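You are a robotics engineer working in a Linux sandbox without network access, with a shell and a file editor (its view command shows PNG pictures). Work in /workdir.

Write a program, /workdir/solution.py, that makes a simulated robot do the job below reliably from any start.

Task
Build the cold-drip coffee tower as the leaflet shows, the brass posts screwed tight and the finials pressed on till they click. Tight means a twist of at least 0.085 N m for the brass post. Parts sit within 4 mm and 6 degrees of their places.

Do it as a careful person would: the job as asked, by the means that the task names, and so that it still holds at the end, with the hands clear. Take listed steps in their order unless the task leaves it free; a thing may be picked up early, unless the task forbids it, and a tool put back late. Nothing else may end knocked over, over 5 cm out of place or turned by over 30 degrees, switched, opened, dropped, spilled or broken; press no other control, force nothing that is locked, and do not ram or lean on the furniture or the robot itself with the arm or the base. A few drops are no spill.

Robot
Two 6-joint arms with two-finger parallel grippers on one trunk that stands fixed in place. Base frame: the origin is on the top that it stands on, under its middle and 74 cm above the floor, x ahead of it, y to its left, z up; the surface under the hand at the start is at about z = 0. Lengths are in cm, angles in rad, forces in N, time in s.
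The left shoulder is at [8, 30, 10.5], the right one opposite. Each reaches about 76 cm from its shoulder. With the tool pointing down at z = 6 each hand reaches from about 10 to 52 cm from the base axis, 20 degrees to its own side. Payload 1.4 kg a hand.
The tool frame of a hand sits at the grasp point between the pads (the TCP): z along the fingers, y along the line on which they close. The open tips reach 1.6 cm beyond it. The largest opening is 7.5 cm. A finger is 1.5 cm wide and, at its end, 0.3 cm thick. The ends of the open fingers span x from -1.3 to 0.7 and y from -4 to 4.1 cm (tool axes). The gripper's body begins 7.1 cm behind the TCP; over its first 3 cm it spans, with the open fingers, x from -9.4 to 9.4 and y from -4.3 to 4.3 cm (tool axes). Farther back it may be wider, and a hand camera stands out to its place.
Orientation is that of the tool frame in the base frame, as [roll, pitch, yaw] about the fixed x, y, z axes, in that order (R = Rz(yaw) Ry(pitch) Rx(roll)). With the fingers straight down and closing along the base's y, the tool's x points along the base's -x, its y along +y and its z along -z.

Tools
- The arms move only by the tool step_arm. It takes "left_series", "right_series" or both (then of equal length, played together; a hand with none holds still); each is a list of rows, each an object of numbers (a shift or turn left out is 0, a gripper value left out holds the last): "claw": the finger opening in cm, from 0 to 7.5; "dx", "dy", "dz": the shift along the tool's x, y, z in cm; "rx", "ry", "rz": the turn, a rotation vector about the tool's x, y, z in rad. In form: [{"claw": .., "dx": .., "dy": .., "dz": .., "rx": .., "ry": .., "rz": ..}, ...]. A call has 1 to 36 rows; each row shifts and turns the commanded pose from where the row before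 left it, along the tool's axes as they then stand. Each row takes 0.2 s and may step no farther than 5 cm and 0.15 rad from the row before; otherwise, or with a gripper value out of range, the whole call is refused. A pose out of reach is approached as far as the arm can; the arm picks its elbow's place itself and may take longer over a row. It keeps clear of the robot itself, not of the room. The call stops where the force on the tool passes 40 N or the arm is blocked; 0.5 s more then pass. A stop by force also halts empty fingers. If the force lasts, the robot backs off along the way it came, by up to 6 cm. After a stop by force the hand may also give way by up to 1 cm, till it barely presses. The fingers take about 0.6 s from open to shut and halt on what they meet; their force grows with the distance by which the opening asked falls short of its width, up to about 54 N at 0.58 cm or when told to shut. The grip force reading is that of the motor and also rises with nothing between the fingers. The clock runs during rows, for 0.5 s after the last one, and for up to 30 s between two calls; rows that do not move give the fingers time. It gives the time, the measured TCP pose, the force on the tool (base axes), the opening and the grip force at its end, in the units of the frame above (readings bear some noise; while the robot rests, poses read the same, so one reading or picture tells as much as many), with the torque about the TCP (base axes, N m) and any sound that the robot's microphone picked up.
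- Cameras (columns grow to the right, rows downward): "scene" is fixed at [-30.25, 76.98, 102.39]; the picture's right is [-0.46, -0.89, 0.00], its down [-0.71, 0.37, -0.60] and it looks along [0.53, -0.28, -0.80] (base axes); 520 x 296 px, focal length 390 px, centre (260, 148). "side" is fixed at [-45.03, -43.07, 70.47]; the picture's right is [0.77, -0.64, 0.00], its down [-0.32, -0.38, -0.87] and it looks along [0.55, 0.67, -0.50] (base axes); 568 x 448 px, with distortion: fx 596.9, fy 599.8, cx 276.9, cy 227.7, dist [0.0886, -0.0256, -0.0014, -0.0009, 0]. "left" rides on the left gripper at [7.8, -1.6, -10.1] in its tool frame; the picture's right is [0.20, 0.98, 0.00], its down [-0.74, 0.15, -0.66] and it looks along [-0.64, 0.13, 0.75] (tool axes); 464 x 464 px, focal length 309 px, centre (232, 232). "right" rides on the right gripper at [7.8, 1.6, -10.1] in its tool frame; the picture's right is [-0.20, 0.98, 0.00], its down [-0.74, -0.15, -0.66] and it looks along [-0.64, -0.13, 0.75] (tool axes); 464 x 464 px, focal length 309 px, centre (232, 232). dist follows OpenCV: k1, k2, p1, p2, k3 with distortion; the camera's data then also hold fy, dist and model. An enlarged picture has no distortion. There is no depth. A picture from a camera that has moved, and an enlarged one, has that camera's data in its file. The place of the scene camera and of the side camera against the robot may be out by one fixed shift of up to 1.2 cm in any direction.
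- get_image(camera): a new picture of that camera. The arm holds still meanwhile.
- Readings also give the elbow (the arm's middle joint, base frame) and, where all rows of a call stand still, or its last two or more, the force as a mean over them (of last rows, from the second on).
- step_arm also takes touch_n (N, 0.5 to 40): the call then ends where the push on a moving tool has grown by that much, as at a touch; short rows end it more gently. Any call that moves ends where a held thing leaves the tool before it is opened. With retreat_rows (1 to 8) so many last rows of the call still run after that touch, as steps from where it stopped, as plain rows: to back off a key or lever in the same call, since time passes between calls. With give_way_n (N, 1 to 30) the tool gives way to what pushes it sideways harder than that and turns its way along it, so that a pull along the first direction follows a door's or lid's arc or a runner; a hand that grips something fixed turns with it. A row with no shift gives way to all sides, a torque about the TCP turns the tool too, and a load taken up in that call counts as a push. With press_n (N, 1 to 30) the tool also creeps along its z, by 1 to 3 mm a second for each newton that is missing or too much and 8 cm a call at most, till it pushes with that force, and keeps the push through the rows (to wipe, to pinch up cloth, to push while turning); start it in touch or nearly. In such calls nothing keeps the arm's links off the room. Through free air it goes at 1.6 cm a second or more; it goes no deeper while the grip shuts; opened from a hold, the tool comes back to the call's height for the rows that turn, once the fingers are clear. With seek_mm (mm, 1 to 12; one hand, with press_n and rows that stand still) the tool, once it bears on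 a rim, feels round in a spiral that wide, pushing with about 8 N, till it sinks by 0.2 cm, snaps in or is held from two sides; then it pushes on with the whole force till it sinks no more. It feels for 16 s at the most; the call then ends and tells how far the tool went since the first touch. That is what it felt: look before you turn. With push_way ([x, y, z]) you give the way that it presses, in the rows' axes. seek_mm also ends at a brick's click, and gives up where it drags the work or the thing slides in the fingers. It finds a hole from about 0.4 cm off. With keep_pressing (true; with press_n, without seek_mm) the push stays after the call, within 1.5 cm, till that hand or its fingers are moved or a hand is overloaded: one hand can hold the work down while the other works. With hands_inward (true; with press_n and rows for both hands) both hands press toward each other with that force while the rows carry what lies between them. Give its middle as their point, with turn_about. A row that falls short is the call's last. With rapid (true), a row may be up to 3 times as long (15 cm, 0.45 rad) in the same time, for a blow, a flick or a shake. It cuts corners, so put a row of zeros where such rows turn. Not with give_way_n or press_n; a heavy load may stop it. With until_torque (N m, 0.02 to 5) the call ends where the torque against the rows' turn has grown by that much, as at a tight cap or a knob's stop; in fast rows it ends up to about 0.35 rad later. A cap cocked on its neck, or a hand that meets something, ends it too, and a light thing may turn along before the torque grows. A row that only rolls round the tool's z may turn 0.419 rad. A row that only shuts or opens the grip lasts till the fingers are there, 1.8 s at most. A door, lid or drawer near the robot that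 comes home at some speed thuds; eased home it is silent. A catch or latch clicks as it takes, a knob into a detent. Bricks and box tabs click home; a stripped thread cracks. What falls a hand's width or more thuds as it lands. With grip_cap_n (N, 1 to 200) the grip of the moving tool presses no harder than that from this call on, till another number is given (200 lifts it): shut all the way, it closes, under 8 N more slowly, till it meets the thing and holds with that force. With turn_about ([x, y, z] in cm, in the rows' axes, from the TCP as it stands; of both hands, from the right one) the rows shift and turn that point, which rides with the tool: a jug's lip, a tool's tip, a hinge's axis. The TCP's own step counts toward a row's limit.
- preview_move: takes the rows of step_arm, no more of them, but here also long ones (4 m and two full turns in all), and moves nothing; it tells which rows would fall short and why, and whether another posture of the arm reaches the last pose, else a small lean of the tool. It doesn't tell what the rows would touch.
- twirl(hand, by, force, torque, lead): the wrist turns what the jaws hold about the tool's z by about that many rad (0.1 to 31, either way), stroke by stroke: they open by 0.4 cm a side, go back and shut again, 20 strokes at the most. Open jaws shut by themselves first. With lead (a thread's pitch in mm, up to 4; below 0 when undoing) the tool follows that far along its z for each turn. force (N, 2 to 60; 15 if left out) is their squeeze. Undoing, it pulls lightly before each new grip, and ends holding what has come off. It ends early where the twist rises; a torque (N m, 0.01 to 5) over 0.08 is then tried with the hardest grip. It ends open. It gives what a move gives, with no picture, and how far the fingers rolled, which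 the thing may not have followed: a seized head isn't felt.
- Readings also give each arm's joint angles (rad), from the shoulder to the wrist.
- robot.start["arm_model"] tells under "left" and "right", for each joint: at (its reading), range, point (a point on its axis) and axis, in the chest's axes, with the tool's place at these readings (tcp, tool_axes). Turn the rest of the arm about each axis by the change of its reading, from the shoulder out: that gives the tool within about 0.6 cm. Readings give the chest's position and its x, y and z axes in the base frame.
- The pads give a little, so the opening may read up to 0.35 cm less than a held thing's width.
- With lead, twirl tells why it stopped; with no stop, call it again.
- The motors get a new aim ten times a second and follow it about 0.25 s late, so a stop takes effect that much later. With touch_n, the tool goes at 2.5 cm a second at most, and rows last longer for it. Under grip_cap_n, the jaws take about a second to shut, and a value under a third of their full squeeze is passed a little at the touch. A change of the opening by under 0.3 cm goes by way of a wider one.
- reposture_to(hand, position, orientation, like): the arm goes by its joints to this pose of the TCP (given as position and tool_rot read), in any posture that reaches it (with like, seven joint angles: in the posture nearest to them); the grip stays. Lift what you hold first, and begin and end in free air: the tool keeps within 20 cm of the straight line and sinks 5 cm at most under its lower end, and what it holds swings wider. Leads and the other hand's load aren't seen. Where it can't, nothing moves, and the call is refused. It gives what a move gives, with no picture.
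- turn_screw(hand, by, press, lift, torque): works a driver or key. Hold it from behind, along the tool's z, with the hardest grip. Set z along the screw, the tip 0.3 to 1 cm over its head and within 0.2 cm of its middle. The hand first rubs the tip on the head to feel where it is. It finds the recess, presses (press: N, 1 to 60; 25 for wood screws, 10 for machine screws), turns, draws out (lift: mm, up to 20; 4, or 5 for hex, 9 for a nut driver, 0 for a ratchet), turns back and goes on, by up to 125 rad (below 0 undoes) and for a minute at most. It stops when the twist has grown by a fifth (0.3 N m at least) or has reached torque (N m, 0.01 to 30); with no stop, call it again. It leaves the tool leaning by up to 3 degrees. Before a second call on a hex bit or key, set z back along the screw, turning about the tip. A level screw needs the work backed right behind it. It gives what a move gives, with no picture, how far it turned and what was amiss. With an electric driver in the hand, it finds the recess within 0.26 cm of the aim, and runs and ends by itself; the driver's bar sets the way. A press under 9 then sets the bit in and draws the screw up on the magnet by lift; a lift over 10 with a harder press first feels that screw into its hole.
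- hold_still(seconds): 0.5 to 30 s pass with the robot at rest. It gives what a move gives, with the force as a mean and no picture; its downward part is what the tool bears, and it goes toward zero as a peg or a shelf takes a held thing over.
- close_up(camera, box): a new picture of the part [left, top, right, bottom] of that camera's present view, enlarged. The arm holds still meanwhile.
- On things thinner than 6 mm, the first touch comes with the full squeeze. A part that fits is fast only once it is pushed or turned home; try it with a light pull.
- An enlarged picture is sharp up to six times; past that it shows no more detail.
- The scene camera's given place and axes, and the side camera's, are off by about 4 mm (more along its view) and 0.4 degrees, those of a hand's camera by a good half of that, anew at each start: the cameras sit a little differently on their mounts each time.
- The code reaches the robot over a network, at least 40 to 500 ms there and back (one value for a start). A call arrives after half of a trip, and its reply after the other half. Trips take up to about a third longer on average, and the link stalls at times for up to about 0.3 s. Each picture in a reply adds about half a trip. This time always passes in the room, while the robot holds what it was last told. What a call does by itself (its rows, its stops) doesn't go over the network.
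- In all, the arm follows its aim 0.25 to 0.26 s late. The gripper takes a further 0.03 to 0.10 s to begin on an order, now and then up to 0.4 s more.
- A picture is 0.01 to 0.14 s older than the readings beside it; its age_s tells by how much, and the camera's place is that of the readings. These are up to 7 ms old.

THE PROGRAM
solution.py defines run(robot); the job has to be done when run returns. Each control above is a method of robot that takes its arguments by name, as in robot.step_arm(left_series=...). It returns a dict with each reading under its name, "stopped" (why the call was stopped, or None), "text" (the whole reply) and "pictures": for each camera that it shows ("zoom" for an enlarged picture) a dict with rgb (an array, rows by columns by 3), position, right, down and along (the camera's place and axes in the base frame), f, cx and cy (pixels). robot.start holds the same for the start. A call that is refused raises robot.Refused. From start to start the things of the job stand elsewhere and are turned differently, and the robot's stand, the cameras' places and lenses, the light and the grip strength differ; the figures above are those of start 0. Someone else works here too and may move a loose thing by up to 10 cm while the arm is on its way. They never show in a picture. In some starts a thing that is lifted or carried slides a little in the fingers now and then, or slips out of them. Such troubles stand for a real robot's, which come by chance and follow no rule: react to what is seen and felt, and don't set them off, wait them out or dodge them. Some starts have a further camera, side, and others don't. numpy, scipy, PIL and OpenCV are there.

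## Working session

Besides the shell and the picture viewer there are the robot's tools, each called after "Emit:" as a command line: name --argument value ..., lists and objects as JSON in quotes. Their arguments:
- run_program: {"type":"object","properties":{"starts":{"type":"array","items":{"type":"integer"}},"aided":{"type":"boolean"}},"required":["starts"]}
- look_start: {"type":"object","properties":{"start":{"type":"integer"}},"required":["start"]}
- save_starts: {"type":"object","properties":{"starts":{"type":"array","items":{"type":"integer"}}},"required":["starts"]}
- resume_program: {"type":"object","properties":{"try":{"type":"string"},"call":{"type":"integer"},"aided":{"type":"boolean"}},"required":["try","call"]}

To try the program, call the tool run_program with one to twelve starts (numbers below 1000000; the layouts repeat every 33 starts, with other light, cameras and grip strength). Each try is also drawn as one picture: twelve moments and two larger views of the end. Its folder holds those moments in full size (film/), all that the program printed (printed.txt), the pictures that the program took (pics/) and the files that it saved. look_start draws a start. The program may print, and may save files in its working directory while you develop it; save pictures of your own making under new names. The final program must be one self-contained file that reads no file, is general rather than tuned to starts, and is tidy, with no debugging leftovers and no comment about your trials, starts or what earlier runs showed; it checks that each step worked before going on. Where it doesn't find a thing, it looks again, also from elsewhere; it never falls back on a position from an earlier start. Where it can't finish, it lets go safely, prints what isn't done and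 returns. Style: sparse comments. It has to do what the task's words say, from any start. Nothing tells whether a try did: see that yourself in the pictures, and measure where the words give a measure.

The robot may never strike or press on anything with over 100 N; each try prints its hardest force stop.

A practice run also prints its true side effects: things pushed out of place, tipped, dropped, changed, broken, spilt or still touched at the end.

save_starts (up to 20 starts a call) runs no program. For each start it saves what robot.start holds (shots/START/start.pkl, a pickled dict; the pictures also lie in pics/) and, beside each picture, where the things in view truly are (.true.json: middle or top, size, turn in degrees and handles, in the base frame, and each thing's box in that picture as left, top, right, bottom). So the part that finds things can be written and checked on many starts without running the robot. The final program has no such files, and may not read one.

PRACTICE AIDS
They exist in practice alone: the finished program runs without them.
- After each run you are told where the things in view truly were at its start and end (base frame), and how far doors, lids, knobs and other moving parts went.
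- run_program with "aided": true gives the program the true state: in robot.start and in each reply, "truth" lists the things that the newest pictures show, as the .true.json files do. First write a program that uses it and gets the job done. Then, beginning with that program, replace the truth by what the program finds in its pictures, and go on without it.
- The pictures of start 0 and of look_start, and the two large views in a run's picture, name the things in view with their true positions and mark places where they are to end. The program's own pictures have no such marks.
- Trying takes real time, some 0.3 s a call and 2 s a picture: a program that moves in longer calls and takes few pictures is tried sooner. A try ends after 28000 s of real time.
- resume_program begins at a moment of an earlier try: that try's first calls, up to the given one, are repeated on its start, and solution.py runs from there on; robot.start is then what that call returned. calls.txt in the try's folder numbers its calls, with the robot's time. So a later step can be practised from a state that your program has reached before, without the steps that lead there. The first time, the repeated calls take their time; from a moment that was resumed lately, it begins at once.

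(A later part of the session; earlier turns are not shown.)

```bash
cd /workdir; cat src/h_job.py
```

```text
# ---------------------------------------------------------------- the job

class Builder(Bench):
    def __init__(self, robot):
        super().__init__(robot)
        self.setbacks = 0

    def whim(self):
        """A random cost, so that what has failed is tried in another way."""
        return 0.4 * self.setbacks * self.rng.random()

    def built(self, kind):
        return [part for part in self.parts if part.kind == kind and part.state == 'built']

    def holder(self):
        return next((arm for arm in self.arms.values() if arm.load), None)

    # -------- planning

    def plan(self, sources, place, arms):
        """The stations at which one hand takes a part from one of the sources and sets it down at place."""
        options, kind = [], place.kind
        for arm in arms:
            there = self.space(arm, [source.parent for source in sources if source.parent and source.parent.way], True)
            heres = [self.space(arm, [source.parent], True) for source in sources]
            for lean, grip in grips_of(kind):
                ends = stations(there, place, grip, yaw_of(self.base.pose()) + HEADINGS)
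                extra = 0.5 * ((lean - 22 * DEG) / (25 * DEG)) ** 2 + self.whim()
                for source, here in zip(sources, heres) if ends else []:
                    yaw = yaw_of(source.parent.pose()) if source.parent else 0
                    for i, start in stations(here, source, grip, yaw + HEADINGS).items():
                        whim = self.whim()
                        options += [(extra + whim, (start, end)) for j, end in ends.items()
                                    if kind != 'deck' or not place.parent or not source.parent or (i - j) % (len(HEADINGS) // 3) == 0]
        return cheapest(options)

    def free_places(self, kind, arms):
        """Clear places on the table, those first that suit these arms best."""
        space = self.space(arms[0], alone=True)
        spots = SPOTS[REACHED] * [1, 1, 0]
        room = np.array([(norm((space.points - spot)[:, :2], axis=1) - space.radii)[space.points[:, 2] < 20].min() for spot in spots])
        inside = (spots[:, :2] @ space.fence[:, :2].T + space.fence[:, 2]).max(1) < 2 - RADIUS[kind]
        cost = sum(((norm((spots - arm.foot)[:, :2], axis=1) - 30) / 12) ** 2 for arm in arms) - np.minimum(room - RADIUS[kind], 7) / 2
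        order = [k for k in np.argsort(cost) if inside[k] and room[k] > RADIUS[kind] + 2]
        return [Place(kind, None, spots[k], open_way(kind, 0, 0.3)) for k in order[:14]]

    def plan_relay(self, sources, seat):
        """The first leg by way of a place on the table, where no one grip serves."""
        arms = list(self.arms.values())
        for place in self.free_places(seat.kind, arms):
            if (first := self.plan(sources, place, arms)) and self.plan([place], seat, arms):
                return first
        raise Trouble(f'no way to carry the {seat.kind}')

    def plan_delivery(self, arm, place):
        grip, yaw = inverse(arm.load.relative()), yaw_of(self.base.pose())
        headings = yaw + (heading_of(grip) + np.arange(3) * 120 * DEG if place.kind == 'deck' and place.parent else HEADINGS)
        best = cheapest([(self.whim(), [end]) for end in stations(self.space(arm, alone=True), place, grip, headings).values()])
        return best and best[0]

    # -------- taking

    def approach(self, station):
        arm = station.arm
        self.make_way(self.other(arm), [station.place.point(), arm.position(), station.poses[-1][:3, 3]])
        self.go(arm, station.top, None if arm.load else station.place.opening)

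    def rise(self, arm, place):
        """Lifts the hand out of the column over a place."""
        lowest = apply(arm.pose(), TIPS)[:, 2].min() - GRIPS[place.kind][0]
        pivot = np.r_[place.point()[:2], lowest]
        done = lowest - place.point()[2]
        space = self.space(arm, spare=0.0)
        for top in np.arange(place.top - done, 0.3, -1.0):
            way = space.column(arm.pose(), pivot, np.linspace(0, top, int(top) + 2)[1:], place.plumb - done - 0.3)
            if way:
                self.follow(arm, [pose for pose, _ in way], step=2.0)
                return

    def reach_round(self, station):
        """Brings the open fingers round the part, once it is seen to be where it was thought."""
        arm, part, point = station.arm, station.place.parent, station.place.point()
        self.approach(station)
        self.look(arm)
        if not part.matched:
            self.doubt(part)
            raise Trouble(f'the {part.kind} is not where it was')
        station = Station(self.space(arm, [part], spare=0.02), station.place, station.heading, station.grip)
        if part.kind != station.place.kind or norm(part.position() - point) > 1.5 or station.price == np.inf:
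            raise Trouble(f'the {station.place.kind} has to be taken in another way')
        try:
            self.follow(arm, station.poses[::-1], step=1.8, rest=1)
        except Blocked:
            self.rise(arm, station.place)
            raise

    def take(self, station):
        arm, place, part = station.arm, station.place, station.place.parent
        self.reach_round(station)
        self.claw(arm, 0, 25 if part.kind in GLASSES else 200)
        if not -0.5 < arm.width - GRIPS[part.kind][1] < 0.35:
            self.claw(arm, place.opening)
            self.rise(arm, place)
            self.doubt(part)
            raise Trouble(f'the fingers missed the {part.kind}')
        place = Place(part.kind, None, place.point(), place.way)
        if part.kind == 'deck' and 1 < part.position()[2] < 2:
            self.rests.append(np.c_[part.position()[:2] + np.vstack([circle(r, 12) for r in (1.5, 3.5, 5.5)]), np.full(36, 1.4)])
        self.in_rack.pop(part, None)
        part.attach(arm)
        part.loosen([0.07, 0.3, 0.07, 1 * DEG, 1 * DEG, 1 * DEG], at(PINCH))
        middle = apply(part.relative(), station.grip[:3, 3] * [0, 0, 1])
        if part.kind != 'deck':
            self.est.measure(part.motion_against(arm, arm.pose() @ at(middle))[1:2], [-middle[1]], [0.05])
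        arm.load, part.state, part.width, part.way = part, 'held', arm.width, None
        self.rise(arm, place)

    # -------- setting down

    def hold_pose(self, station, height, shift=(0, 0), turn=0.0):
        """The pose of the tool at which its load is upright at that height over the place."""
        place, grip = station.place, inverse(station.arm.load.relative())
        yaw = station.heading - heading_of(grip)
        if place.kind == 'deck' and place.parent:
            yaw += wrap(yaw_of(self.base.pose()) - yaw, 120 * DEG)
        return at(place.point() + (*shift, height), yaw + turn) @ grip

    def height_over(self, station):
        """The height of the load over the place, with what the arm bends under a push."""
        return (station.arm.load.position() - station.place.point())[2] + 0.02 * max(station.arm.force[2] - 3, 0)

    def look_closely(self, arm, part, place):
        radius = RADIUS[part.kind] + 1.5
        ring = np.c_[circle(radius, 8), np.zeros(8)]
        return self.look(arm, np.vstack([ring + part.position() + UP * min(HEIGHT[part.kind], 4), ring + place.point()]))

    def line_up(self, station, height, shift):
        arm, part = station.arm, station.arm.load
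        for attempt in range(4):
            self.follow(arm, [self.hold_pose(station, height, shift)], step=1.0, rest=1)
            self.look_closely(arm, part, station.place)
            self.see_load(arm)
            wanted = self.hold_pose(station, height, shift) @ part.relative()
            points = np.c_[BOLTS, np.zeros(3)] if part.kind == 'deck' else np.zeros((1, 3))
            miss = apply(wanted, points) - apply(part.pose(), points)
            if norm(miss[:, :2], axis=1).max() < 0.07 + 0.02 * attempt + 0.04 * (len(points) > 1) and tilt_of(part.pose()) < 1.5 * DEG:
                return

    def see_load(self, arm):
        if not arm.load.matched:
            arm.load.loosen(SLIDE, at(PINCH))
            self.look(arm)
            if not arm.load.matched:
                raise Trouble(f'the {arm.load.kind} is not seen in the fingers')

    def lower(self, station, floor, shift):
        """Lowers the load in short steps till it bears on something. Tells whether it got down to that height."""
        arm, goal = station.arm, self.height_over(station)
        while goal > floor - 0.2:
            near = any(goal - 1.0 < z < goal + 0.3 for z in station.place.entries + [floor])
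            goal = max(goal - (0.35 if near else 0.8), floor - 0.2)
            self.follow(arm, [self.hold_pose(station, goal, shift)], step=0.5, free=False, rest=1)
            if arm.force[2] > TOUCH:
                return self.height_over(station) < floor + 0.33
        return True

    def twist(self, station, shift):
        """Turns the load to and fro while it bears lightly, so that it finds its hole."""
        height = self.height_over(station) - 0.3
        poses = [self.hold_pose(station, height, shift, turn) for turn in (0, -0.1, -0.2, -0.1, 0, 0.1, 0.2, 0.1, 0)]
        self.follow(station.arm, poses, step=1.0, turn=0.08, free=False, rest=1)

    def insert(self, station):
        entries, floor = station.place.entries, station.place.floor
        for entry, below in zip(entries, [entry + HOVER for entry in entries[1:]] + [floor]):
            for shift in np.vstack([np.zeros((2, 2)), circle(0.12, 4)[[0, 2, 1, 3]] @ rz(station.heading)[:2, :2].T]):
                self.line_up(station, entry + HOVER, shift)
                if self.lower(station, below, shift):
                    break
                if RADIUS[station.place.kind] < 1:
                    self.twist(station, shift)
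                    if self.lower(station, below, shift):
                        break
            else:
                raise Trouble(f'the {station.place.kind} does not go in')

    def press_home(self, arm, since):
        """Pushes the load straight down, harder and harder, till it clicks."""
        for force in range(10, 46, 4):
            if 'click' in self.heard[since:] or norm(arm.force) > 34:
                break
            self.play(arm, [pushing(arm.q, arm.frames(), arm.load.position(), force)], step=8, free=False, rest=2)
        if 'click' not in self.heard[since:]:
            raise Trouble('the finial did not click')

    def set_down(self, station):
        arm, place, part = station.arm, station.place, station.arm.load
        self.approach(station)
        self.look(arm)
        self.see_load(arm)
        if place.parent and not any(other.matched for other in self.parts if other.state == 'built'):
            self.find_tower(arm)
            raise Trouble('the tower is not where it was')
        station = Station(self.space(arm, spare=0.02), place, station.heading, inverse(part.relative()))
        if not station.way:
            raise Trouble(f'the {part.kind} has to be set down in another way')
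        since = len(self.heard)
        try:
            above = [pose for pose, height in zip(station.poses, station.heights) if height > place.plumb + 0.01]
            self.follow(arm, above[::-1], step=1.8)
            if place.parent:
                self.insert(station)
            else:
                self.line_up(station, HOVER + 0.3, (0, 0))
                self.lower(station, -0.05, (0, 0))
            if part.kind == 'finial' and place.parent:
                self.press_home(arm, since)
            if arm.force[2] > TOUCH:
                self.follow(arm, [self.hold_pose(station, self.height_over(station) - 0.05)], step=0.5, free=False, rest=1)
            yaw = yaw_of(part.pose())
            self.claw(arm, place.opening)
            arm.load, part.state = None, 'loose'
            if place.parent:
                self.base.loosen(spread(0.03, 0, 0, 0.2))
                part.way = place.way
                part.reset(place.parent, at(place.offset, yaw - yaw_of(place.parent.pose())), spread(0.15, 0.35, 2.5, 1))
            else:
                part.reset(None, at(place.offset, yaw), spread(0.2, 0.03, 0.3, 1.5))
        finally:
            self.rise(arm, place)
        return part

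    def find_tower(self, arm):
        self.base.loosen(spread(4, 0, 0, 8))
        for _ in range(3):
            self.look(arm)
            if self.base.matched:
                return
            self.peek([arm], apply(self.base.pose(), SURFACE['base'][::7]), None, 60)

    def confirm(self, arm, part, place):
        """Checks by sight that a part sits in its place."""
        for attempt in range(3):
            if attempt:
                self.peek([arm], apply(part.pose(), SURFACE[part.kind][::7]), None, 45)
            else:
                self.look(arm)
            M = part.relative()
            miss = M[:3, 3] - place.offset
            if part.matched and part.parent is place.parent and norm(miss[:2]) < 0.36 and abs(miss[2]) < 0.3 and tilt_of(M) < 4 * DEG:
                return
        if part.state == 'built':
            part.state = 'loose'
        if not part.matched:
            self.lose(part)
        raise Trouble(f'the {part.kind} does not sit in its place')

    def settle(self, part, place, slack_):
        """Takes into the estimate that a part rests in its place."""
        M = part.relative()
        miss = np.r_[M[:3, 3] - place.offset, np.cross(UP, M[:3, 2])[:2]]
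        G = part.motion_against(place.parent, place.parent.pose() @ at(M[:3, 3]))[:5]
        self.est.measure(G, -miss, spread(slack_, 0.05, 0.4, 0)[:5])

    # -------- screwing

    def plan_strokes(self, post):
        """The station from which the post can be turned farthest, and the headings of a stroke."""
        best, least, place = None, np.inf, place_of(post)
        for arm in self.arms.values():
            space, point = self.space(arm, [post], True), place.point()
            for lean in LEANS[1:8]:
                run, grip, extra = [], grip_of('brass', lean), 1.5 * lean + self.whim() + norm((point - arm.foot)[:2]) / 50
                for heading in bearing(arm.side, point) + np.arange(120, -121, -10) * DEG if extra - 3.6 < least else []:
                    q = space.aim(at(point, heading) @ grip)
                    run = run + [heading] if q is not None and slack(q) > 0.1 and space.clearance(q, place.opening) > 0.8 else []
                    cost = extra - min(len(run) * 10 * DEG, 3.6)
                    if len(run) > 4 and cost < least:
                        start = cheapest([(0.3 * (run[0] - h), [Station(space, place, h, grip)]) for h in run[::2]])
                        if start:
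                            best, least = (start[0], np.array(run)), cost
        if not best:
            raise Trouble('no way to turn the brass post')
        return best

    def tighten(self, post):
        """Turns the post stroke by stroke till it stops the hand twice running."""
        station, sweep = self.plan_strokes(post)
        arm, place, stops = station.arm, station.place, 0

        def heading():
            return sweep.mean() + wrap(heading_of(arm.pose()) - sweep.mean())

        def turn_to(goal, sink=0.0, turn=0.135, **options):
            headings = np.linspace(heading(), goal, int(abs(goal - heading()) / 0.15) + 2)[1:]
            return self.follow(arm, [at(place.point() - UP * sink, h) @ station.grip for h in headings], 4, turn, **options)

        self.reach_round(station)
        try:
            for _ in range(int(45 / np.ptp(sweep)) + 4):
                if stops == 0 or heading() - sweep[-1] < 0.8:
                    turn_to(min(sweep[0], sweep[-1] + 1.2) if stops else sweep[0])
                self.claw(arm, 0, 200)
                if arm.width < 1.2:
                    raise Trouble('the fingers missed the brass post')
                before = heading()
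                stopped = turn_to(sweep[-1], 0.12, 0.06 if stops else 0.135, free=False, until_torque=0.16 if stops else 0.12)
                post.turned += before - heading()
                stops = 0 if not stopped else stops + 1 if before - heading() < 0.6 else 1
                self.claw(arm, place.opening)
                if stops > 1 and post.turned > 14 or stops > 4:
                    return arm
            raise Trouble('the brass post does not get tight')
        finally:
            if arm.width < place.opening - 0.5:
                self.claw(arm, place.opening)
            turn_to(station.heading)
            self.rise(arm, place)

    # -------- the steps

    def put_aside(self, arm):
        for place in self.free_places(arm.load.kind, [arm]):
            if station := self.plan_delivery(arm, place):
                return self.set_down(station)
        raise Trouble(f'no place to put the {arm.load.kind} down')

    def fetch(self, seat):
        """Gets a part for the seat into a hand that can set it there."""
        def loose():
            return [part for part in self.parts if part.kind == seat.kind and part.state == 'loose']

        for _ in range(3):
            self.search(lambda: not any(part.ever_seen and part.kind == seat.kind for part in self.missing()), 10)
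            if not self.search(loose):
                raise Trouble(f'the {seat.kind} is not found')
            sources = [place_of(part) for part in [part for part in loose() if part.way] or loose()]
            start, end = self.plan(sources, seat, self.arms.values()) or self.plan_relay(sources, seat)
            self.take(start)
            if end.place is seat:
                return
            self.set_down(self.plan_delivery(start.arm, end.place) or end)
        raise Trouble(f'no way to carry the {seat.kind}')

    def fit(self, seat):
        """Carries out one step of the leaflet, with new attempts where something goes wrong."""
        self.setbacks, part = 0, None
        while True:
            try:
                if not part or part.state != 'built':
                    if not self.holder():
                        self.fetch(seat)
                    arm = self.holder()
                    station = self.plan_delivery(arm, seat)
                    if not station or self.setbacks % 4 == 3 and seat.kind != 'valve':
                        self.put_aside(arm)
                        raise Trouble(f'the {seat.kind} has to be taken anew')
                    part = self.set_down(station)
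                    part.state = 'built'
                    self.confirm(arm, part, seat)
                if part.kind == 'brass':
                    arm, home = self.tighten(part), Place(seat.kind, self.base, seat.offset - UP * THREAD)
                    part.reset(self.base, at(home.offset), spread(0.05, 0.3, 0.5, 0))
                    self.base.loosen(spread(0.1, 0, 0, 1))
                    self.confirm(arm, part, home)
                    return self.settle(part, home, 0.02)
                return self.settle(part, seat, 0.1)
            except Trouble as trouble:
                self.setbacks += 1
                if self.setbacks > 9:
                    raise
                print(f'{trouble}; trying again')

    def farthest_first(self, points):
        foot = min((arm.foot for arm in self.arms.values()), key=lambda foot: norm(foot - self.base.position()))
        return np.argsort([-norm((point - foot)[:2]) for point in points])

    def seat_for(self, kind):
        """The next free seat for that kind of part."""
        if kind == 'brass':
            seats = [Place(kind, self.base, (*xy, 2.4 + THREAD)) for xy in BOLTS]
        elif kind == 'deck':
            seats = [Place(kind, self.base, (0, 0, 21.4 if self.built(kind) else 11.6))]
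        else:
            below, z = RESTS_ON[kind]
            parents = sorted(self.built(below), key=lambda part: -part.position()[2])
            seats = [Place(kind, parent, (0, 0, z)) for parent in (parents if kind in ('black', 'finial') else parents[:1])]
        seats = [seat for seat in seats if all(norm(part.position() - seat.point()) > 2 for part in self.built(kind))]
        return seats[self.farthest_first([seat.point() for seat in seats])[0]]

    def find_studs(self):
        for _ in range(6):
            if self.base.sharpest < 0.11:
                self.base.state = 'built'
                return
            if not self.search(lambda: self.base.state != 'missing'):
                break
            self.peek(self.arms.values(), np.c_[circle(6, 6), np.zeros(6)] + self.base.middle(), None, 36)
        raise Trouble('the studs of the base are not seen')

    def leave(self):
        """Lets go of whatever is held and takes both hands away from the tower."""
        for arm in self.arms.values():
            with contextlib.suppress(Trouble):
                if arm.load:
                    self.put_aside(arm)
            with contextlib.suppress(Trouble):
                self.make_way(arm, [self.base.position()])


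RESTS_ON = {
    'beaker': ('base', 1.25), 'collar': ('beaker', 6.7), 'narrow': ('deck', -0.55), 'filter': ('narrow', 1.8),
    'spreader': ('narrow', 5.9), 'black': ('brass', 10.2), 'finial': ('black', 9.8), 'wide': ('deck', -0.75),
    'valve': ('wide', 0.3), 'lid': ('wide', 6.5),
}
LEAFLET = [*['brass'] * 3, 'beaker', 'collar', 'deck', 'narrow', 'filter', 'spreader', *['black'] * 3, 'deck', *['finial'] * 3,
           'wide', 'valve', 'lid']


def run(robot):
    builder, steps = Builder(robot), list(LEAFLET)
    try:
        builder.survey()
        builder.find_studs()
        while steps:
            builder.fit(builder.seat_for(steps[0]))
            steps.pop(0)
    except (Trouble, robot.Refused) as trouble:
        print(f'Stopped: {trouble}. Not done: {", ".join(steps)}.')
    builder.leave()
```

```bash
cd /workdir; cat dev/wrap.py dev/mock.py dev/lk.py dev/mk.py dev/ed.py dev/keep.sh; ls data data/022 data/022/0 | head -80; df -h . | tail -1
```

```text
# ======== development wrapper ========
import pickle, sys, time, traceback, io, os, json
np.set_printoptions(precision=2, suppress=True, linewidth=200)
_G = globals()
CFG = dict(until=99, resume=None, views=True)
#CFG#
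_NAMES={'tall glass beaker':'beaker','beaker collar':'collar','narrow coffee glass':'narrow','stemmed steel filter':'filter','steel drip spreader':'spreader','wide water glass':'wide','wooden water lid':'lid','brass drip valve':'valve','round deck':'deck','black post':'black','brass post':'brass','brass finial':'finial'}
class _P(pickle.Pickler):
    def persistent_id(s, o):
        if isinstance(o, type) and _G.get(o.__name__) is o and o.__module__ == Bench.__module__: return o.__name__
        if isinstance(o, Spy): return '@robot'
class _U(pickle.Unpickler):
    robot = None
    def persistent_load(s, n): return s.robot if n == '@robot' else _G[n]
def _dump(o, f):
    with open(f, 'wb') as h: _P(h).dump(o)
def _load(f, robot=None):
    u = _U(open(f, 'rb')); u.robot = robot; return u.load()
_LOG = [None]
def log(*a):
    if _LOG[0] is None: _LOG[0] = open('log.txt', 'w', buffering=1)
    _print(*a, file=_LOG[0])
_print = print
def print(*a):
    log('##', *a)
class Spy:
    def __init__(s, robot):
        s.r, s.start, s.Refused, s.n, s.t, s.truth, s.pics = robot, robot.start, robot.Refused, 0, 0, None, 0
    def __getattr__(s, name):
        def f(**kw):
            r = getattr(s.r, name)(**kw); s.n += 1
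            if 'time_s' in r: s.t = r['time_s']
            if name in ('get_image', 'close_up'): s.truth = r.get('truth'); s.pics += 1
            else:
                side = 'left' if 'left_series' in kw else 'right'
                extra = [l for l in r["text"].split("\n") if l and "joints allow" not in l and not l.startswith(('right_', 'left_', 'chest', 'time', 'truth'))]
                rows = kw.get(side + '_series', [])
                log(f'   {s.n} t{s.t:.0f} {name[:4]} {side[0]} n{len(rows)}', 'claw %.1f' % rows[0]['claw'] if rows and 'claw' in rows[0] else '', {k: v for k, v in kw.items() if 'series' not in k} or '',
                    r[side + '_position'], 'F', r[side + '_contact_force'], 'Tz', r[side + '_wrist_torque'][2], 'w', r[side + '_width'], r[side + '_finger_force'], r['stopped'] or '', ' | '.join(extra)[:300])
            return r
        return f
def _draw(pic, lines, blocks=()):
    sc = 1.5 if pic.size.max() < 700 else 1
    im = cv2.resize(pic.rgb[:, :, ::-1], None, fx=sc, fy=sc, interpolation=cv2.INTER_CUBIC)
    im = np.ascontiguousarray(np.clip(255 * (np.clip(im, 0, 255) / 255.) ** 0.75, 0, 255).astype(np.uint8))
    for l in lines:
        for x, y in l.uv: cv2.circle(im, (int((x * sc - .5) * 16), int((y * sc - .5) * 16)), 9, (0, 255, 0) if l.quality > .42 else (0, 0, 255), -1, cv2.LINE_AA, 4)
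        cv2.putText(im, '%s %.2f' % (l.part.kind[:5], l.quality), tuple(int(v) for v in np.clip(l.uv.max(0) * sc, 0, im.shape[1] - 70)), 0, 0.4, (255, 255, 0), 1)
    return im
def _true(b, part):
    c = [t for t in b.robot.truth or [] if _NAMES.get(t['name']) == part.kind]
    c = [(norm(np.array(t['centre']) - apply(part.pose(), UP * (HEIGHT[part.kind] if part.kind != 'base' else 0) / 2)), t) for t in c]
    return min(c, key=lambda a: a[0])[1] if c else None
Picture.__getstate__ = lambda s: {k: v for k, v in s.__dict__.items() if k not in ('rgb', 'smooth', 'levels', 'known')}
def _ps(s, d): s.__dict__.update(d); s.known = np.ones(s.size[::-1], bool)
Picture.__setstate__ = _ps
def _pc(s):
    o = Picture.__new__(Picture); o.__dict__.update(s.__dict__); return o
Picture.__copy__ = _pc
_MOVES = []
_rows = Arm.rows
def rows(a, path):
    out = _rows(a, path); a.dbg = (a.q.copy(), np.array(path), joints_for(a.side, a.command)); return out
Arm.rows = rows
_play = Bench.play
def play(b, arm, path, *a, **k):
    out = _play(b, arm, path, *a, **k)
    _MOVES.append(dict(n=b.robot.n, side=arm.side, q0=arm.dbg[0], path=arm.dbg[1][-4:], cmd=arm.dbg[2], q=arm.q.copy(), F=arm.force, free=k.get('free', True), rest=k.get('rest', 0), stopped=out, load=arm.load and arm.load.kind, play=arm.play, expected=arm.expected, reading=arm.reading, moves=arm.free_moves)); arm.dbg = None
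    return out
Bench.play = play
_study = Bench.study
def study(b, name, data):
    if CFG['views']:
        os.makedirs('looks', exist_ok=True); heard, b.heard = b.heard, ''
        _dump((b, name, dict(data, rgb=None) if name in SIDES else data, b.robot.pics, b.robot.truth), 'looks/%04d.pkl' % b.robot.n); b.heard = heard
    t0 = time.process_time(); out = _study(b, name, data)
    log(f'   {b.robot.n} look {name} f{data["f"]:.0f} cpu{time.process_time() - t0:.1f}', ' '.join('%s%s:%.2f/%d' % (p.kind[:5], p.state[0].upper(), l.quality, 100 * len(l.uv) / l.whole) for p, l in out.items()) or 'REJECTED', 'MISSING' if b.missing() else '', *[p.kind for p in b.missing()])
    for p in out:
        if p.state == 'held' and (t := _true(b, p)): log('      held est-true', p.middle() - t['centre'], 'tilt est %.1f true' % (tilt_of(p.pose()) / DEG), t['tilt'], 'true', t['centre'])
    if CFG['views']:
        os.makedirs('views', exist_ok=True)
        cv2.imwrite('views/%04d.jpg' % b.robot.n, _draw(Picture(b.cameras[name], data), out.values()), [cv2.IMWRITE_JPEG_QUALITY, 80])
    return out
Bench.study = study
def _say(x):
    if isinstance(x, Station): return 'St(%s %s h%.0f lean%.0f cost%.1f at %s)' % (x.arm.side[0], x.place.kind, wrap(x.heading) / DEG, np.arccos(-x.grip[2, 2]) / DEG, x.price, x.place.point())
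    if isinstance(x, Place): return 'Place(%s %s)' % (x.kind, x.point())
    if isinstance(x, Part): return 'Part(%s %s tilt %.1f)' % (x.kind, x.position(), tilt_of(x.pose()) / DEG)
    if isinstance(x, Arm): return x.side
    if isinstance(x, (float, np.floating)): return '%.2f' % x
    if isinstance(x, tuple) and isinstance(x[-1], np.ndarray): return _say(x[0]) + str(x[1][[0, -1]] / DEG)
    if isinstance(x, (list, tuple)) and x and isinstance(x[0], Station): return '[%s .. %s]' % (_say(x[0]), _say(x[-1]))
    if isinstance(x, (bool, int, str, type(None))) or isinstance(x, np.ndarray) and x.size < 4: return str(x)
    return ''
def _trace(cls, name, after=None):
    f = getattr(cls, name)
    def g(b, *a, **k):
        t0 = time.process_time()
        if after is not _off: log(f' > {name}', *map(_say, a))
        out = f(b, *a, **k)
        if after: log(f' < {name}', _say(out), after(b, *a), 'cpu%.1f' % (time.process_time() - t0))
        return out
    setattr(cls, name, g)
def _off(b, st, *a):
    p = st.arm.load
    return 'off %s h %.2f tilt %.1f' % (p.position() - st.place.point(), b.height_over(st), tilt_of(p.pose()) / DEG) if p else ''
for _n in ('take', 'set_down', 'tighten', 'put_aside', 'find_tower', 'peek', 'lose', 'press_home'): _trace(Builder, _n)
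for _n in ('line_up', 'lower', 'twist'): _trace(Builder, _n, _off)
for _n in ('plan', 'plan_strokes'): _trace(Builder, _n, lambda *a: '')
_trace(Builder, 'confirm', lambda b, arm, p, pl, *a: 'miss %s tilt %.1f' % (p.relative()[:3, 3] - pl.offset, tilt_of(p.relative()) / DEG))
def run(robot):
    spy = Spy(robot); steps = list(LEAFLET); b = None
    try:
        if CFG['resume']:
            S = int(os.getcwd().split('start')[-1].split('_')[0]); run_, k = CFG['resume'][S]
            b, steps, spy.n = _load('/workdir/runs/%03d_start%d/ck%02d.pkl' % (run_, S, k), spy)
        else:
            b = Builder(spy); b.survey(); b.find_studs()
            log('SURVEY', spy.n, 't', spy.t, 'pics', spy.pics, 'cpu %.0f' % time.process_time(), *[_say(p) for p in b.parts], 'yaw %.1f' % (yaw_of(b.base.pose()) / DEG))
        while True:
            k = len(LEAFLET) - len(steps)
            _dump((b, steps, spy.n), 'ck%02d.pkl' % k)
            if not steps or k >= CFG['until']: break
            log(f'STEP {k} {steps[0]} call {spy.n} t {spy.t} cpu {time.process_time():.0f}')
            b.fit(b.seat_for(steps[0])); steps.pop(0)
    except (Trouble, robot.Refused) as trouble:
        log(traceback.format_exc()); _print('Stopped:', trouble)
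    except Exception:
        log(traceback.format_exc()); _print(traceback.format_exc()[-300:])
    try:
        if b and CFG['until'] > 20: b.leave()
    except Exception: log(traceback.format_exc())
    pickle.dump(_MOVES, open('moves.pkl', 'wb'))
    log('END', len(LEAFLET) - len(steps), 'calls', spy.n, 't', spy.t, 'cpu %.0f' % time.process_time())
    _print('steps', len(LEAFLET) - len(steps), 'calls', spy.n, 'pics', spy.pics, 'cpu %.0f' % time.process_time())
"""kinematic dry run: python dev/mock.py S [S..]; layouts from data/lay/S.pkl (survey) or my/layouts.json"""
import sys,os,subprocess,json,pickle
src=''.join(open(f).read() for f in sorted(__import__('glob').glob('/workdir/src/[a-z]_*.py')))+open('/workdir/dev/wrap.py').read().replace('#CFG#','CFG.update(views=False)')
open('/tmp/mock_sol.py','w').write(src);exec(compile(src,'/tmp/mock_sol.py','exec'))
class Refused(Exception): pass
class R:
    Refused=Refused
    def __init__(s,S):
        s.start=pickle.load(open(f'/workdir/shots/{S}/start.pkl','rb'));s.t=0
        s.M={k:frame(Rotation.from_euler('xyz',s.start[k+'_tool_rot']).as_matrix(),s.start[k+'_position']) for k in SIDES};s.w={k:7.5 for k in SIDES};s.turn=0
    def step_arm(s,**kw):
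        out=dict(s.start,stopped=None,text='');b=s.b
        for k in SIDES:
            rows=kw.get(k+'_series',[]);assert len(rows)<=36
            for r in rows:
                d=np.array([r.get(a,0.) for a in('dx','dy','dz','rx','ry','rz')]);assert norm(d[:3])<=5 and norm(d[3:])<=0.15
                if 'until_torque' in kw:
                    s.turn+=norm(d[3:])
                    if s.turn>20.6: out['stopped']='torque';break
                s.M[k]=s.M[k]@frame(rot(d[3:]),d[:3]);s.t+=0.2
                assert slack(joints_for(k,s.M[k]))>-0.03,(k,joints_for(k,s.M[k]))
                if 'claw' in r:
                    s.w[k]=r['claw']
                    if r['claw']==0: s.w[k]=GRIPS[min([p for p in b.parts if p.kind in GRIPS and (p.state=='loose' or p.kind=='brass')],key=lambda p:norm(p.position()+UP*GRIPS[p.kind][0]-b.arms[k].position())-(4.4 if p.kind=='deck' else 0)).kind][1]
            if b.arms[k].load and b.arms[k].load.kind=='brass': s.turn=0
            q=joints_for(k,s.M[k]);g=SIDES[k]
            out.update({k+'_position':list(s.M[k][:3,3].round(2)),k+'_tool_rot':list(Rotation.from_matrix(s.M[k][:3,:3]).as_euler('xyz')),k+'_width':s.w[k],k+'_joint angles':[-g*q[0],q[1],0,q[2]+np.pi/2,q[3],g*q[4]+np.pi/2,-g*q[5]]})
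            out[k+'_position']=[float(v) for v in out[k+'_position']]
            if b.arms[k].load and b.arms[k].load.kind=='finial': out['text']='click'
        s.t+=0.5;out['time_s']=round(s.t,1)
        return out
    def get_image(s,camera): return dict(pictures={camera:s.start['pictures'][camera]})
    def close_up(s,camera,box): return dict(pictures={'zoom':s.start['pictures'][camera]})
def study(b,name,data):
    for p in b.parts: p.matched=True
    return {}
Bench.study=study
FRICTION[:]=0;BACKLASH[0]=1e-9
_settle=Builder.settle
def layout(S):
    f=f'/workdir/data/lay/{S}.pkl'
    if os.path.exists(f): return pickle.load(open(f,'rb'))
    L=[(_NAMES[t['name']],at((*t['centre'][:2],t['foot_top_z'][0]),np.radians(t['yaw']+90))) for t in json.load(open('/workdir/my/layouts.json'))[str(S)] if t['name'] in _NAMES]
    return L+[('base',at((36.6,37,0))),('brass',at((17.5,55.4,0.8))),('finial',at((50,30,0))),('finial',at((22,10,0))),('rack',at((15.4,52.4,0),np.radians(105)))]
def survey(b):
    b.robot.r.b=b
    for kind,M in layout(S):
        p=b.rack if kind=='rack' else next(p for p in b.parts if p.kind==kind and p.state=='missing')
        p.reset(None,M,spread(.05,.03,.1,.1));p.state='loose';p.ever_seen=True;p.sharpest=0.05
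    for p in b.in_rack: p.attach(b.rack)
    for arm in b.arms.values(): b.play(arm,[arm.q-(0,0.22,0,0,0,0)],claw=OPEN)
Bench.survey=survey
for S in map(int,sys.argv[1:]):
    os.makedirs(f'/tmp/mock{S}',exist_ok=True);os.chdir(f'/tmp/mock{S}');_LOG[0]=None
    _print(S,end=' ');run(R(S))
"""offline access to the looks of a run"""
import sys,os,glob,pickle
_src=''.join(open(f).read() for f in sorted(glob.glob('/workdir/src/[a-z]_*.py')))+open('/workdir/dev/wrap.py').read().replace('#CFG#','CFG.update(views=False)')
open('/tmp/lk_sol.py','w').write(_src);exec(compile(_src,'/tmp/lk_sol.py','exec'))
_LOG[0]=open('/dev/null','w');print=_print
class Dummy: n=0;pics=0;truth=None
def look_at(f):
    b,name,data,k,truth=_load(f,Dummy());d=os.path.dirname(os.path.dirname(f));n=int(os.path.basename(f)[:4])
    if data['rgb'] is None: data['rgb']=cv2.imread(sorted((p for p in glob.glob(d+'/pics/*.png') if '/000_' not in p),key=lambda p:int(os.path.basename(p).split('_')[0]))[k-1])[:,:,::-1].copy()
    b.robot.truth=truth
    return b,name,data
import sys,glob
src=''.join(open(f).read() for f in sorted(glob.glob('/workdir/src/[a-z]_*.py')))
if sys.argv[1:]!=['final']: src+=open('/workdir/dev/wrap.py').read().replace('#CFG#','CFG.update(%s)'%','.join(sys.argv[1:]))
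compile(src,'solution.py','exec');open('/workdir/solution.py','w').write(src);print(len(src.split('\n')),'lines')
def sub(f,a,b,n=1):
    f='/workdir/src/'+f if '/' not in f else f
    s=open(f).read(); assert s.count(a)>=1,(f,a); assert n==0 or s.count(a)==1,('ambiguous',a); open(f,'w').write(s.replace(a,b))
def between(f,a,b,new):
    f='/workdir/src/'+f if '/' not in f else f
    s=open(f).read(); assert s.count(a)==1,(f,a,s.count(a)); i=s.index(a); j=s.index(b,i+len(a)) if b else len(s); open(f,'w').write(s[:i]+new+s[j:])
#!/bin/bash
# keep.sh NNN: copy what matters of a run to data/
for d in /workdir/runs/$1_start*; do s=${d##*start}; mkdir -p /workdir/data/$1/$s; cp -rl $d/{looks,pics,views,log.txt,moves.pkl} $d/ck*.pkl /workdir/data/$1/$s/ 2>/dev/null; done
data:
014_start15
015_start1
015_start13
015_start17
015_start19
015_start21
015_start23
015_start27
015_start3
015_start30
015_start4
015_start6
015_start7
020
022

data/022:
0
1
11
12
2
3
4
5
6
7
8
9

data/022/0:
ck00.pkl
ck01.pkl
ck02.pkl
ck03.pkl
ck04.pkl
log.txt
looks
moves.pkl
pics
views
/dev/vda        252G  4.1G   78G   6% /
```

View /workdir/start0/pics/000_side.png

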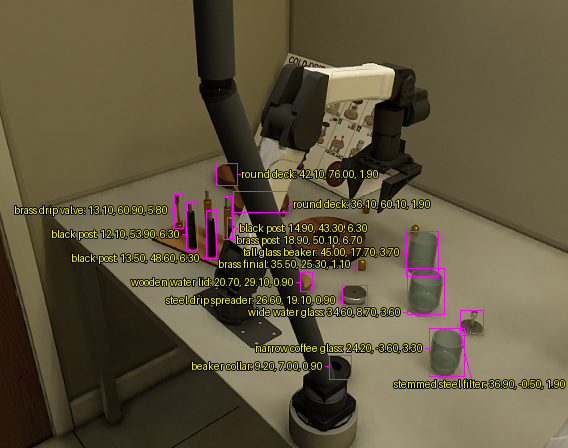

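```bash
cd /workdir; for s in 0 1 2 3 4 5 6 7 8 9 11 12; do echo "== $s"; grep -E "^(##|END|SURVEY)" data/022/$s/log.txt | cut -c1-110 | awk '{c[$0]++; if(c[$0]==1) o[n++]=$0} END{for(i=0;i<n;i++) print c[o[i]], o[i]}' | head -8; done; ls runs | tail -5
```

```text
== 0
1 SURVEY 18 t 36.0 pics 12 cpu 17 Part(base [36.06 36.99 -0.07] tilt 0.9) Part(deck [35.8  60.04  1.42] tilt 0.1
1 ## the collar has to be taken in another way; trying again
8 ## no way to carry the collar; trying again
1 END 4 calls 235 t 598.6 cpu 576
== 1
1 SURVEY 18 t 36.6 pics 11 cpu 18 Part(base [36.63 17.08 -0.05] tilt 0.2) Part(deck [44.08 37.87  1.39] tilt 0.1
1 ## the tower is not where it was; trying again
7 ## the right arm was stopped: out of reach; trying again
1 ## the spreader has to be taken anew; trying again
1 ## the right arm was stopped: stopped in row 5 (right hand): the force on the tool passed its limit at 40 N (t
1 END 8 calls 363 t 792.3 cpu 70
== 2
1 SURVEY 27 t 47.1 pics 18 cpu 21 Part(base [36.26 17.04 -0.04] tilt 0.0) Part(deck [39.62 39.6   1.39] tilt 0.1
4 ## the beaker has to be taken in another way; trying again
1 ## the left arm was stopped: stopped in row 10 (left hand): the arm was blocked; the commanded pose is now the
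2 ## the tower is not where it was; trying again
3 ## the finial is not seen in the fingers; trying again
3 ## no place to put the finial down; trying again
1 END 13 calls 495 t 961.1 cpu 111
== 3
1 SURVEY 20 t 30.0 pics 13 cpu 16 Part(base [ 36.69 -12.74  -0.03] tilt 0.1) Part(deck [43.98 24.77  1.39] tilt 
1 ## the beaker has to be taken anew; trying again
1 ## the spreader slipped out of the fingers; trying again
3 ## no clear way for the left arm; trying again
1 ## the deck slipped out of the fingers; trying again
5 ## the deck is not found; trying again
1 END 12 calls 894 t 1527.2 cpu 293
== 4
1 SURVEY 18 t 31.9 pics 12 cpu 16 Part(base [36.54 -2.83 -0.03] tilt 0.0) Part(deck [43.51 34.19  1.41] tilt 0.0
1 ## the fingers missed the spreader; trying again
1 ## the spreader has to be taken in another way; trying again
9 ## the black has to be taken in another way; trying again
2 ## the finial did not click; trying again
5 ## the tower is not where it was; trying again
2 ## no place to put the finial down; trying again
1 END 13 calls 515 t 1094.2 cpu 124
== 5
1 SURVEY 23 t 33.0 pics 16 cpu 17 Part(base [ 36.45 -12.87  -0.01] tilt 0.1) Part(deck [43.77 23.03  1.4 ] tilt 
9 ## no clear way for the right arm; trying again
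1 END 1 calls 106 t 219.7 cpu 60
== 6
1 SURVEY 16 t 34.2 pics 10 cpu 12 Part(base [36.65 36.8  -0.02] tilt 0.1) Part(deck [42.5  54.47  1.39] tilt 0.0
1 ## the left arm was stopped: stopped in row 6 (left hand): the force on the tool passed its limit at 40 N (the
1 ## the finial did not click; trying again
2 ## the tower is not where it was; trying again
1 ## the finial is not seen in the fingers; trying again
1 ## the finial has to be taken anew; trying again
3 ## no place to put the finial down; trying again
1 END 13 calls 502 t 1097.6 cpu 104
== 7
1 SURVEY 18 t 38.7 pics 11 cpu 14 Part(base [36.71 37.08 -0.  ] tilt 0.1) Part(deck [44.82 55.76  1.39] tilt 0.2
1 ## the deck slipped out of the fingers; trying again
1 ## the left arm was stopped: stopped in row 8 (left hand): the force on the tool passed its limit at 40 N (the
1 ## the finial did not click; trying again
5 ## the tower is not where it was; trying again
1 ## the finial is not seen in the fingers; trying again
1 ## no place to put the finial down; trying again
1 END 13 calls 550 t 1187.7 cpu 129
== 8
1 SURVEY 18 t 34.0 pics 11 cpu 16 Part(base [36.63 26.91 -0.03] tilt 0.1) Part(deck [41.07 46.3   1.38] tilt 0.2
1 ## the beaker has to be taken anew; trying again
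1 ## the finial did not click; trying again
3 ## the tower is not where it was; trying again
1 ## the left arm was stopped: stopped in row 6 (left hand): the force on the tool passed its limit at 68 N (the
1 ## the finial is not seen in the fingers; trying again
1 ## the left arm was stopped: stopped in row 12 (left hand): the force on the tool passed its limit at 42 N (th
2 ## no place to put the finial down; trying again
== 9
1 SURVEY 18 t 33.8 pics 11 cpu 16 Part(base [36.35 27.08 -0.03] tilt 0.0) Part(deck [43.97 45.47  1.4 ] tilt 0.1
9 ## no way to carry the spreader; trying again
1 END 8 calls 306 t 680.9 cpu 715
== 11
1 SURVEY 24 t 48.2 pics 17 cpu 20 Part(base [ 36.62 -12.81  -0.04] tilt 0.0) Part(deck [43.93 23.39  1.39] tilt 
2 ## the right arm was stopped: stopped in row 6 (right hand): the arm was blocked (forearm on the other arm); t
3 ## the right arm was stopped: out of reach; trying again
4 ## the brass has to be taken in another way; trying again
1 END 0 calls 39 t 105.5 cpu 45
== 12
1 SURVEY 36 t 68.8 pics 23 cpu 28 Part(base [36.55 17.07 -0.01] tilt 0.1) Part(deck [42.96 51.75  1.4 ] tilt 0.1
1 ## the left arm was stopped: stopped in row 7 (left hand): the force on the tool passed its limit at 40 N (the
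2 ## the tower is not where it was; trying again
6 ## the finial is not seen in the fingers; trying again
1 END 13 calls 507 t 974.4 cpu 125
022_start5
022_start6
022_start7
022_start8
022_start9
```

```bash
cd /workdir; grep -n -m3 -B2 "out of reach" data/022/1/log.txt | cut -c1-520; echo; grep -n -m2 -B1 "out of reach" data/022/11/log.txt | cut -c1-520; echo; grep -h -o "heard: [a-z ,;]*" data/022/*/log.txt | sort | uniq -c; echo; for s in 4 6 7 8 12; do grep -n -B7 -A3 -m1 "heard: snap" data/022/$s/log.txt | cut -c1-170; echo; done
```

```text
439-   310 t694 step r n7   [47.93, -22.65, 12.05] F [0.4, 1.4, -2.8] Tz 0.04 w 4.67 59.1  
440- > set_down St(r spreader h54 lean46 cost2.5 at [36.26 17.03 16.96])
441:   311 t698 step r n17   [33.83, 13.61, 28.25] F [-6.8, -13.1, 2.8] Tz 0.51 w 4.67 58.8  right hand out of reach, approached as far as the arm can: row 15 (row 15: the arm would meet the other arm; short by 3.1 cm and 0.087 rad) | the left wrist leant on something, up to 11 N
442:## the right arm was stopped: out of reach; trying again
443- > set_down St(r spreader h72 lean46 cost2.5 at [36.26 17.03 16.96])
444:   312 t699 step r n5   [33.78, 13.52, 28.06] F [-5.1, -13.0, 3.3] Tz 0.4 w 4.67 58.8  right hand out of reach, approached as far as the arm can: row 1 (row 1: the arm would meet the other arm; short by 1.1 cm and 0.07 rad) | the left wrist leant on something, up to 11 N

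26- > take St(r brass h65 lean22 cost0.6 at [30.11  1.56  0.78])
27:   25 t54 step r n6 claw 4.1  [29.16, -1.05, 18.7] F [2.1, 2.7, 3.1] Tz 0.03 w 4.12 0.1 stopped in row 6 (right hand): the arm was blocked (forearm on the other arm); the commanded pose is now the measured one right hand out of reach, approached as far as the arm can: row 5 (row 5: the arm would meet the other arm; short by 0.9 cm and 0.017 rad) | the left forearm leant on something, up to 18 N | stops so far: 1 | stopped in row 6 (right hand): the arm was blocked (forearm on the other arm); the commanded
--
31- > take St(r brass h71 lean16 cost0.7 at [30.11  1.56  0.78])
32:   26 t58 step r n7 claw 4.1  [27.48, -0.6, 19.68] F [2.5, 3.1, 3.0] Tz 0.04 w 4.12 0.2 stopped in row 6 (right hand): the arm was blocked (forearm on the other arm); the commanded pose is now the measured one right hand out of reach, approached as far as the arm can: row 5 (row 5: the arm would meet the other arm; short by 0.7 cm and 0.017 rad) | the right forearm leant on something, up to 18 N | stops so far: 2 | stopped in row 6 (right hand): the arm was blocked (forearm on the other arm); the commande

      2 heard: pop
      2 heard: pop 
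      7 heard: snap
      1 heard: snap 
      1 heard: thud
      2 heard: thud, thud 

672-   444 t955 step r n4   [41.63, -3.01, 26.62] F [4.8, 3.9, 4.1] Tz 0.0 w 1.69 54.8  
673-   445 t957 step r n4   [41.53, -2.88, 26.19] F [4.3, 3.3, 4.0] Tz -0.01 w 1.69 55.2  
674-   446 t958 step r n2   [41.44, -2.75, 25.88] F [5.1, 2.5, 4.9] Tz -0.03 w 1.69 55.3  
675-   447 t959 step r n2   [41.52, -2.74, 25.76] F [-0.9, -1.2, -2.0] Tz 0.0 w 1.69 54.7  
676-   448 t960 step r n2   [41.51, -2.76, 25.73] F [-4.2, -3.7, -4.5] Tz 0.01 w 1.69 54.5  
677- < lower True off [0.01 0.03 0.18] h 0.18 tilt 0.3 cpu0.0
678- > press_home right 269200
679:   449 t962 step r n5   [41.27, -2.83, 25.42] F [1.8, 1.4, 12.3] Tz 0.01 w 1.69 55.4  heard: snap
680-   450 t964 step r n5   [41.17, -2.78, 25.24] F [-2.4, -2.8, 12.2] Tz 0.03 w 1.69 55.3  
681-   451 t965 step r n6   [41.08, -2.73, 24.98] F [-1.4, -0.8, 18.4] Tz 0.02 w 1.69 54.5  
682-   452 t967 step r n6   [41.12, -2.62, 24.74] F [-0.2, -0.5, 22.8] Tz -0.04 w 1.69 55.5  

612-   419 t943 step l n4   [41.64, 36.74, 25.88] F [4.1, 1.2, 2.7] Tz 0.0 w 1.67 54.3  
613-   420 t945 step l n4   [41.68, 36.84, 25.57] F [2.4, 1.1, 2.1] Tz -0.06 w 1.67 54.0  
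614-   421 t947 step l n4   [41.64, 36.82, 25.28] F [3.4, 1.6, 2.8] Tz -0.04 w 1.67 54.6  
615-   422 t948 step l n4   [41.79, 36.8, 24.93] F [2.3, 1.0, 4.0] Tz -0.07 w 1.67 53.8  
616-   423 t950 step l n2   [41.82, 36.8, 24.9] F [3.3, 1.2, 5.1] Tz -0.08 w 1.67 54.4  
617- < lower True off [0.12 0.03 0.14] h 0.19 tilt 0.5 cpu0.1
618- > press_home left 253593
619:   424 t951 step l n3   [41.63, 36.81, 24.68] F [-2.3, -0.3, 5.6] Tz 0.0 w 1.67 53.8  heard: snap
620-   425 t953 step l n5   [41.55, 36.87, 24.53] F [-0.2, -0.8, 15.6] Tz 0.01 w 1.67 54.5  
621-   426 t955 step l n5   [41.47, 37.1, 24.38] F [-1.1, -1.3, 18.8] Tz 0.06 w 1.67 53.8  
622-   427 t957 step l n6   [41.5, 37.22, 24.1] F [-1.3, -0.5, 18.9] Tz 0.05 w 1.67 54.0  

666-   449 t988 step l n4   [41.83, 37.13, 25.96] F [3.1, 0.3, 3.4] Tz 0.03 w 1.68 55.1  
667-   450 t990 step l n4   [41.74, 37.04, 25.57] F [4.8, 1.1, 4.2] Tz 0.0 w 1.68 55.1  
668-   451 t992 step l n4   [41.69, 37.18, 25.27] F [4.1, 0.7, 3.5] Tz 0.02 w 1.68 55.0  
669-   452 t993 step l n4   [41.66, 37.13, 24.95] F [3.0, 0.6, 4.6] Tz -0.02 w 1.68 55.6  
670-   453 t994 step l n2   [41.73, 37.12, 24.86] F [0.6, 0.2, 4.2] Tz -0.01 w 1.68 55.4  
671- < lower True off [0.01 0.   0.13] h 0.15 tilt 0.4 cpu0.1
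672- > press_home left 269363
673:   454 t996 step l n3   [41.6, 37.26, 24.66] F [-2.4, -1.7, 6.0] Tz -0.03 w 1.68 55.2  heard: snap
674-   455 t998 step l n5   [41.56, 37.35, 24.55] F [-0.4, -2.0, 18.3] Tz 0.0 w 1.68 55.5  
675-   456 t999 step l n5   [41.57, 37.45, 24.28] F [-1.4, -2.2, 19.9] Tz -0.03 w 1.68 54.9  
676-   457 t1001 step l n6   [41.66, 37.6, 23.92] F [-2.3, -1.7, 18.2] Tz 0.01 w 1.68 55.2  

658-   446 t884 step l n4   [41.46, 26.94, 26.28] F [3.6, 0.6, 2.6] Tz -0.02 w 1.69 58.5  
659-   447 t886 step l n4   [41.5, 27.15, 25.9] F [0.6, -0.4, -0.6] Tz -0.01 w 1.69 58.0  
660-   448 t887 step l n4   [41.51, 27.15, 25.61] F [2.3, -0.3, 2.6] Tz -0.01 w 1.69 58.0  
661-   449 t888 step l n4   [41.58, 27.06, 25.32] F [1.9, 0.2, 2.6] Tz -0.02 w 1.69 58.0  
662-   450 t890 step l n2   [41.74, 27.13, 25.31] F [1.4, -0.1, 4.0] Tz 0.0 w 1.69 58.2  
663- < lower True off [ 0.22 -0.01  0.2 ] h 0.22 tilt 0.8 cpu0.0
664- > press_home left 275228
665:   451 t891 step l n5   [41.47, 27.31, 25.0] F [-2.5, -1.6, 8.4] Tz 0.07 w 1.69 58.4  heard: snap
666-   452 t893 step l n6   [41.37, 27.27, 24.83] F [-2.6, 0.1, 14.1] Tz 0.02 w 1.69 58.0  
667-   453 t895 step l n6   [41.34, 27.36, 24.56] F [-0.7, 0.1, 17.8] Tz 0.01 w 1.69 57.9  
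668-   454 t896 step l n6   [41.37, 27.43, 24.17] F [-2.5, -0.5, 18.2] Tz 0.06 w 1.69 57.7  

635-   443 look left f772 cpu0.4 deckB:0.85/16 finiaH:0.83/63 blackB:0.55/12 
636-      held est-true [ 0.21 -0.02  0.  ] tilt est 0.4 true 0 true [41.9, 17.0, 25.0]
637- < line_up None off [-0.04  0.04  1.54] h 1.54 tilt 0.4 cpu0.5
638-   444 t872 step l n4   [41.69, 17.06, 25.49] F [4.6, -0.8, 3.4] Tz -0.05 w 1.69 53.3  
639-   445 t873 step l n2   [41.74, 17.18, 25.12] F [3.9, -1.6, 2.5] Tz 0.09 w 1.69 53.0  
640-   446 t875 step l n4   [41.83, 17.39, 24.8] F [4.5, -1.4, 3.2] Tz 0.0 w 1.69 53.3  
641-   447 t876 step l n4   [41.72, 17.03, 24.6] F [1.7, -0.4, 1.5] Tz -0.01 w 1.69 52.9  
642:   448 t877 step l n2   [41.79, 17.01, 24.48] F [2.7, -0.5, 5.5] Tz -0.01 w 1.69 52.3  heard: snap
643- < lower True off [ 0.05 -0.01  0.12] h 0.17 tilt 0.2 cpu0.1
644- > press_home left 263822
645-   449 t879 step l n5   [41.69, 17.01, 24.28] F [0.8, 0.0, 13.4] Tz 0.0 w 1.69 52.6  
```

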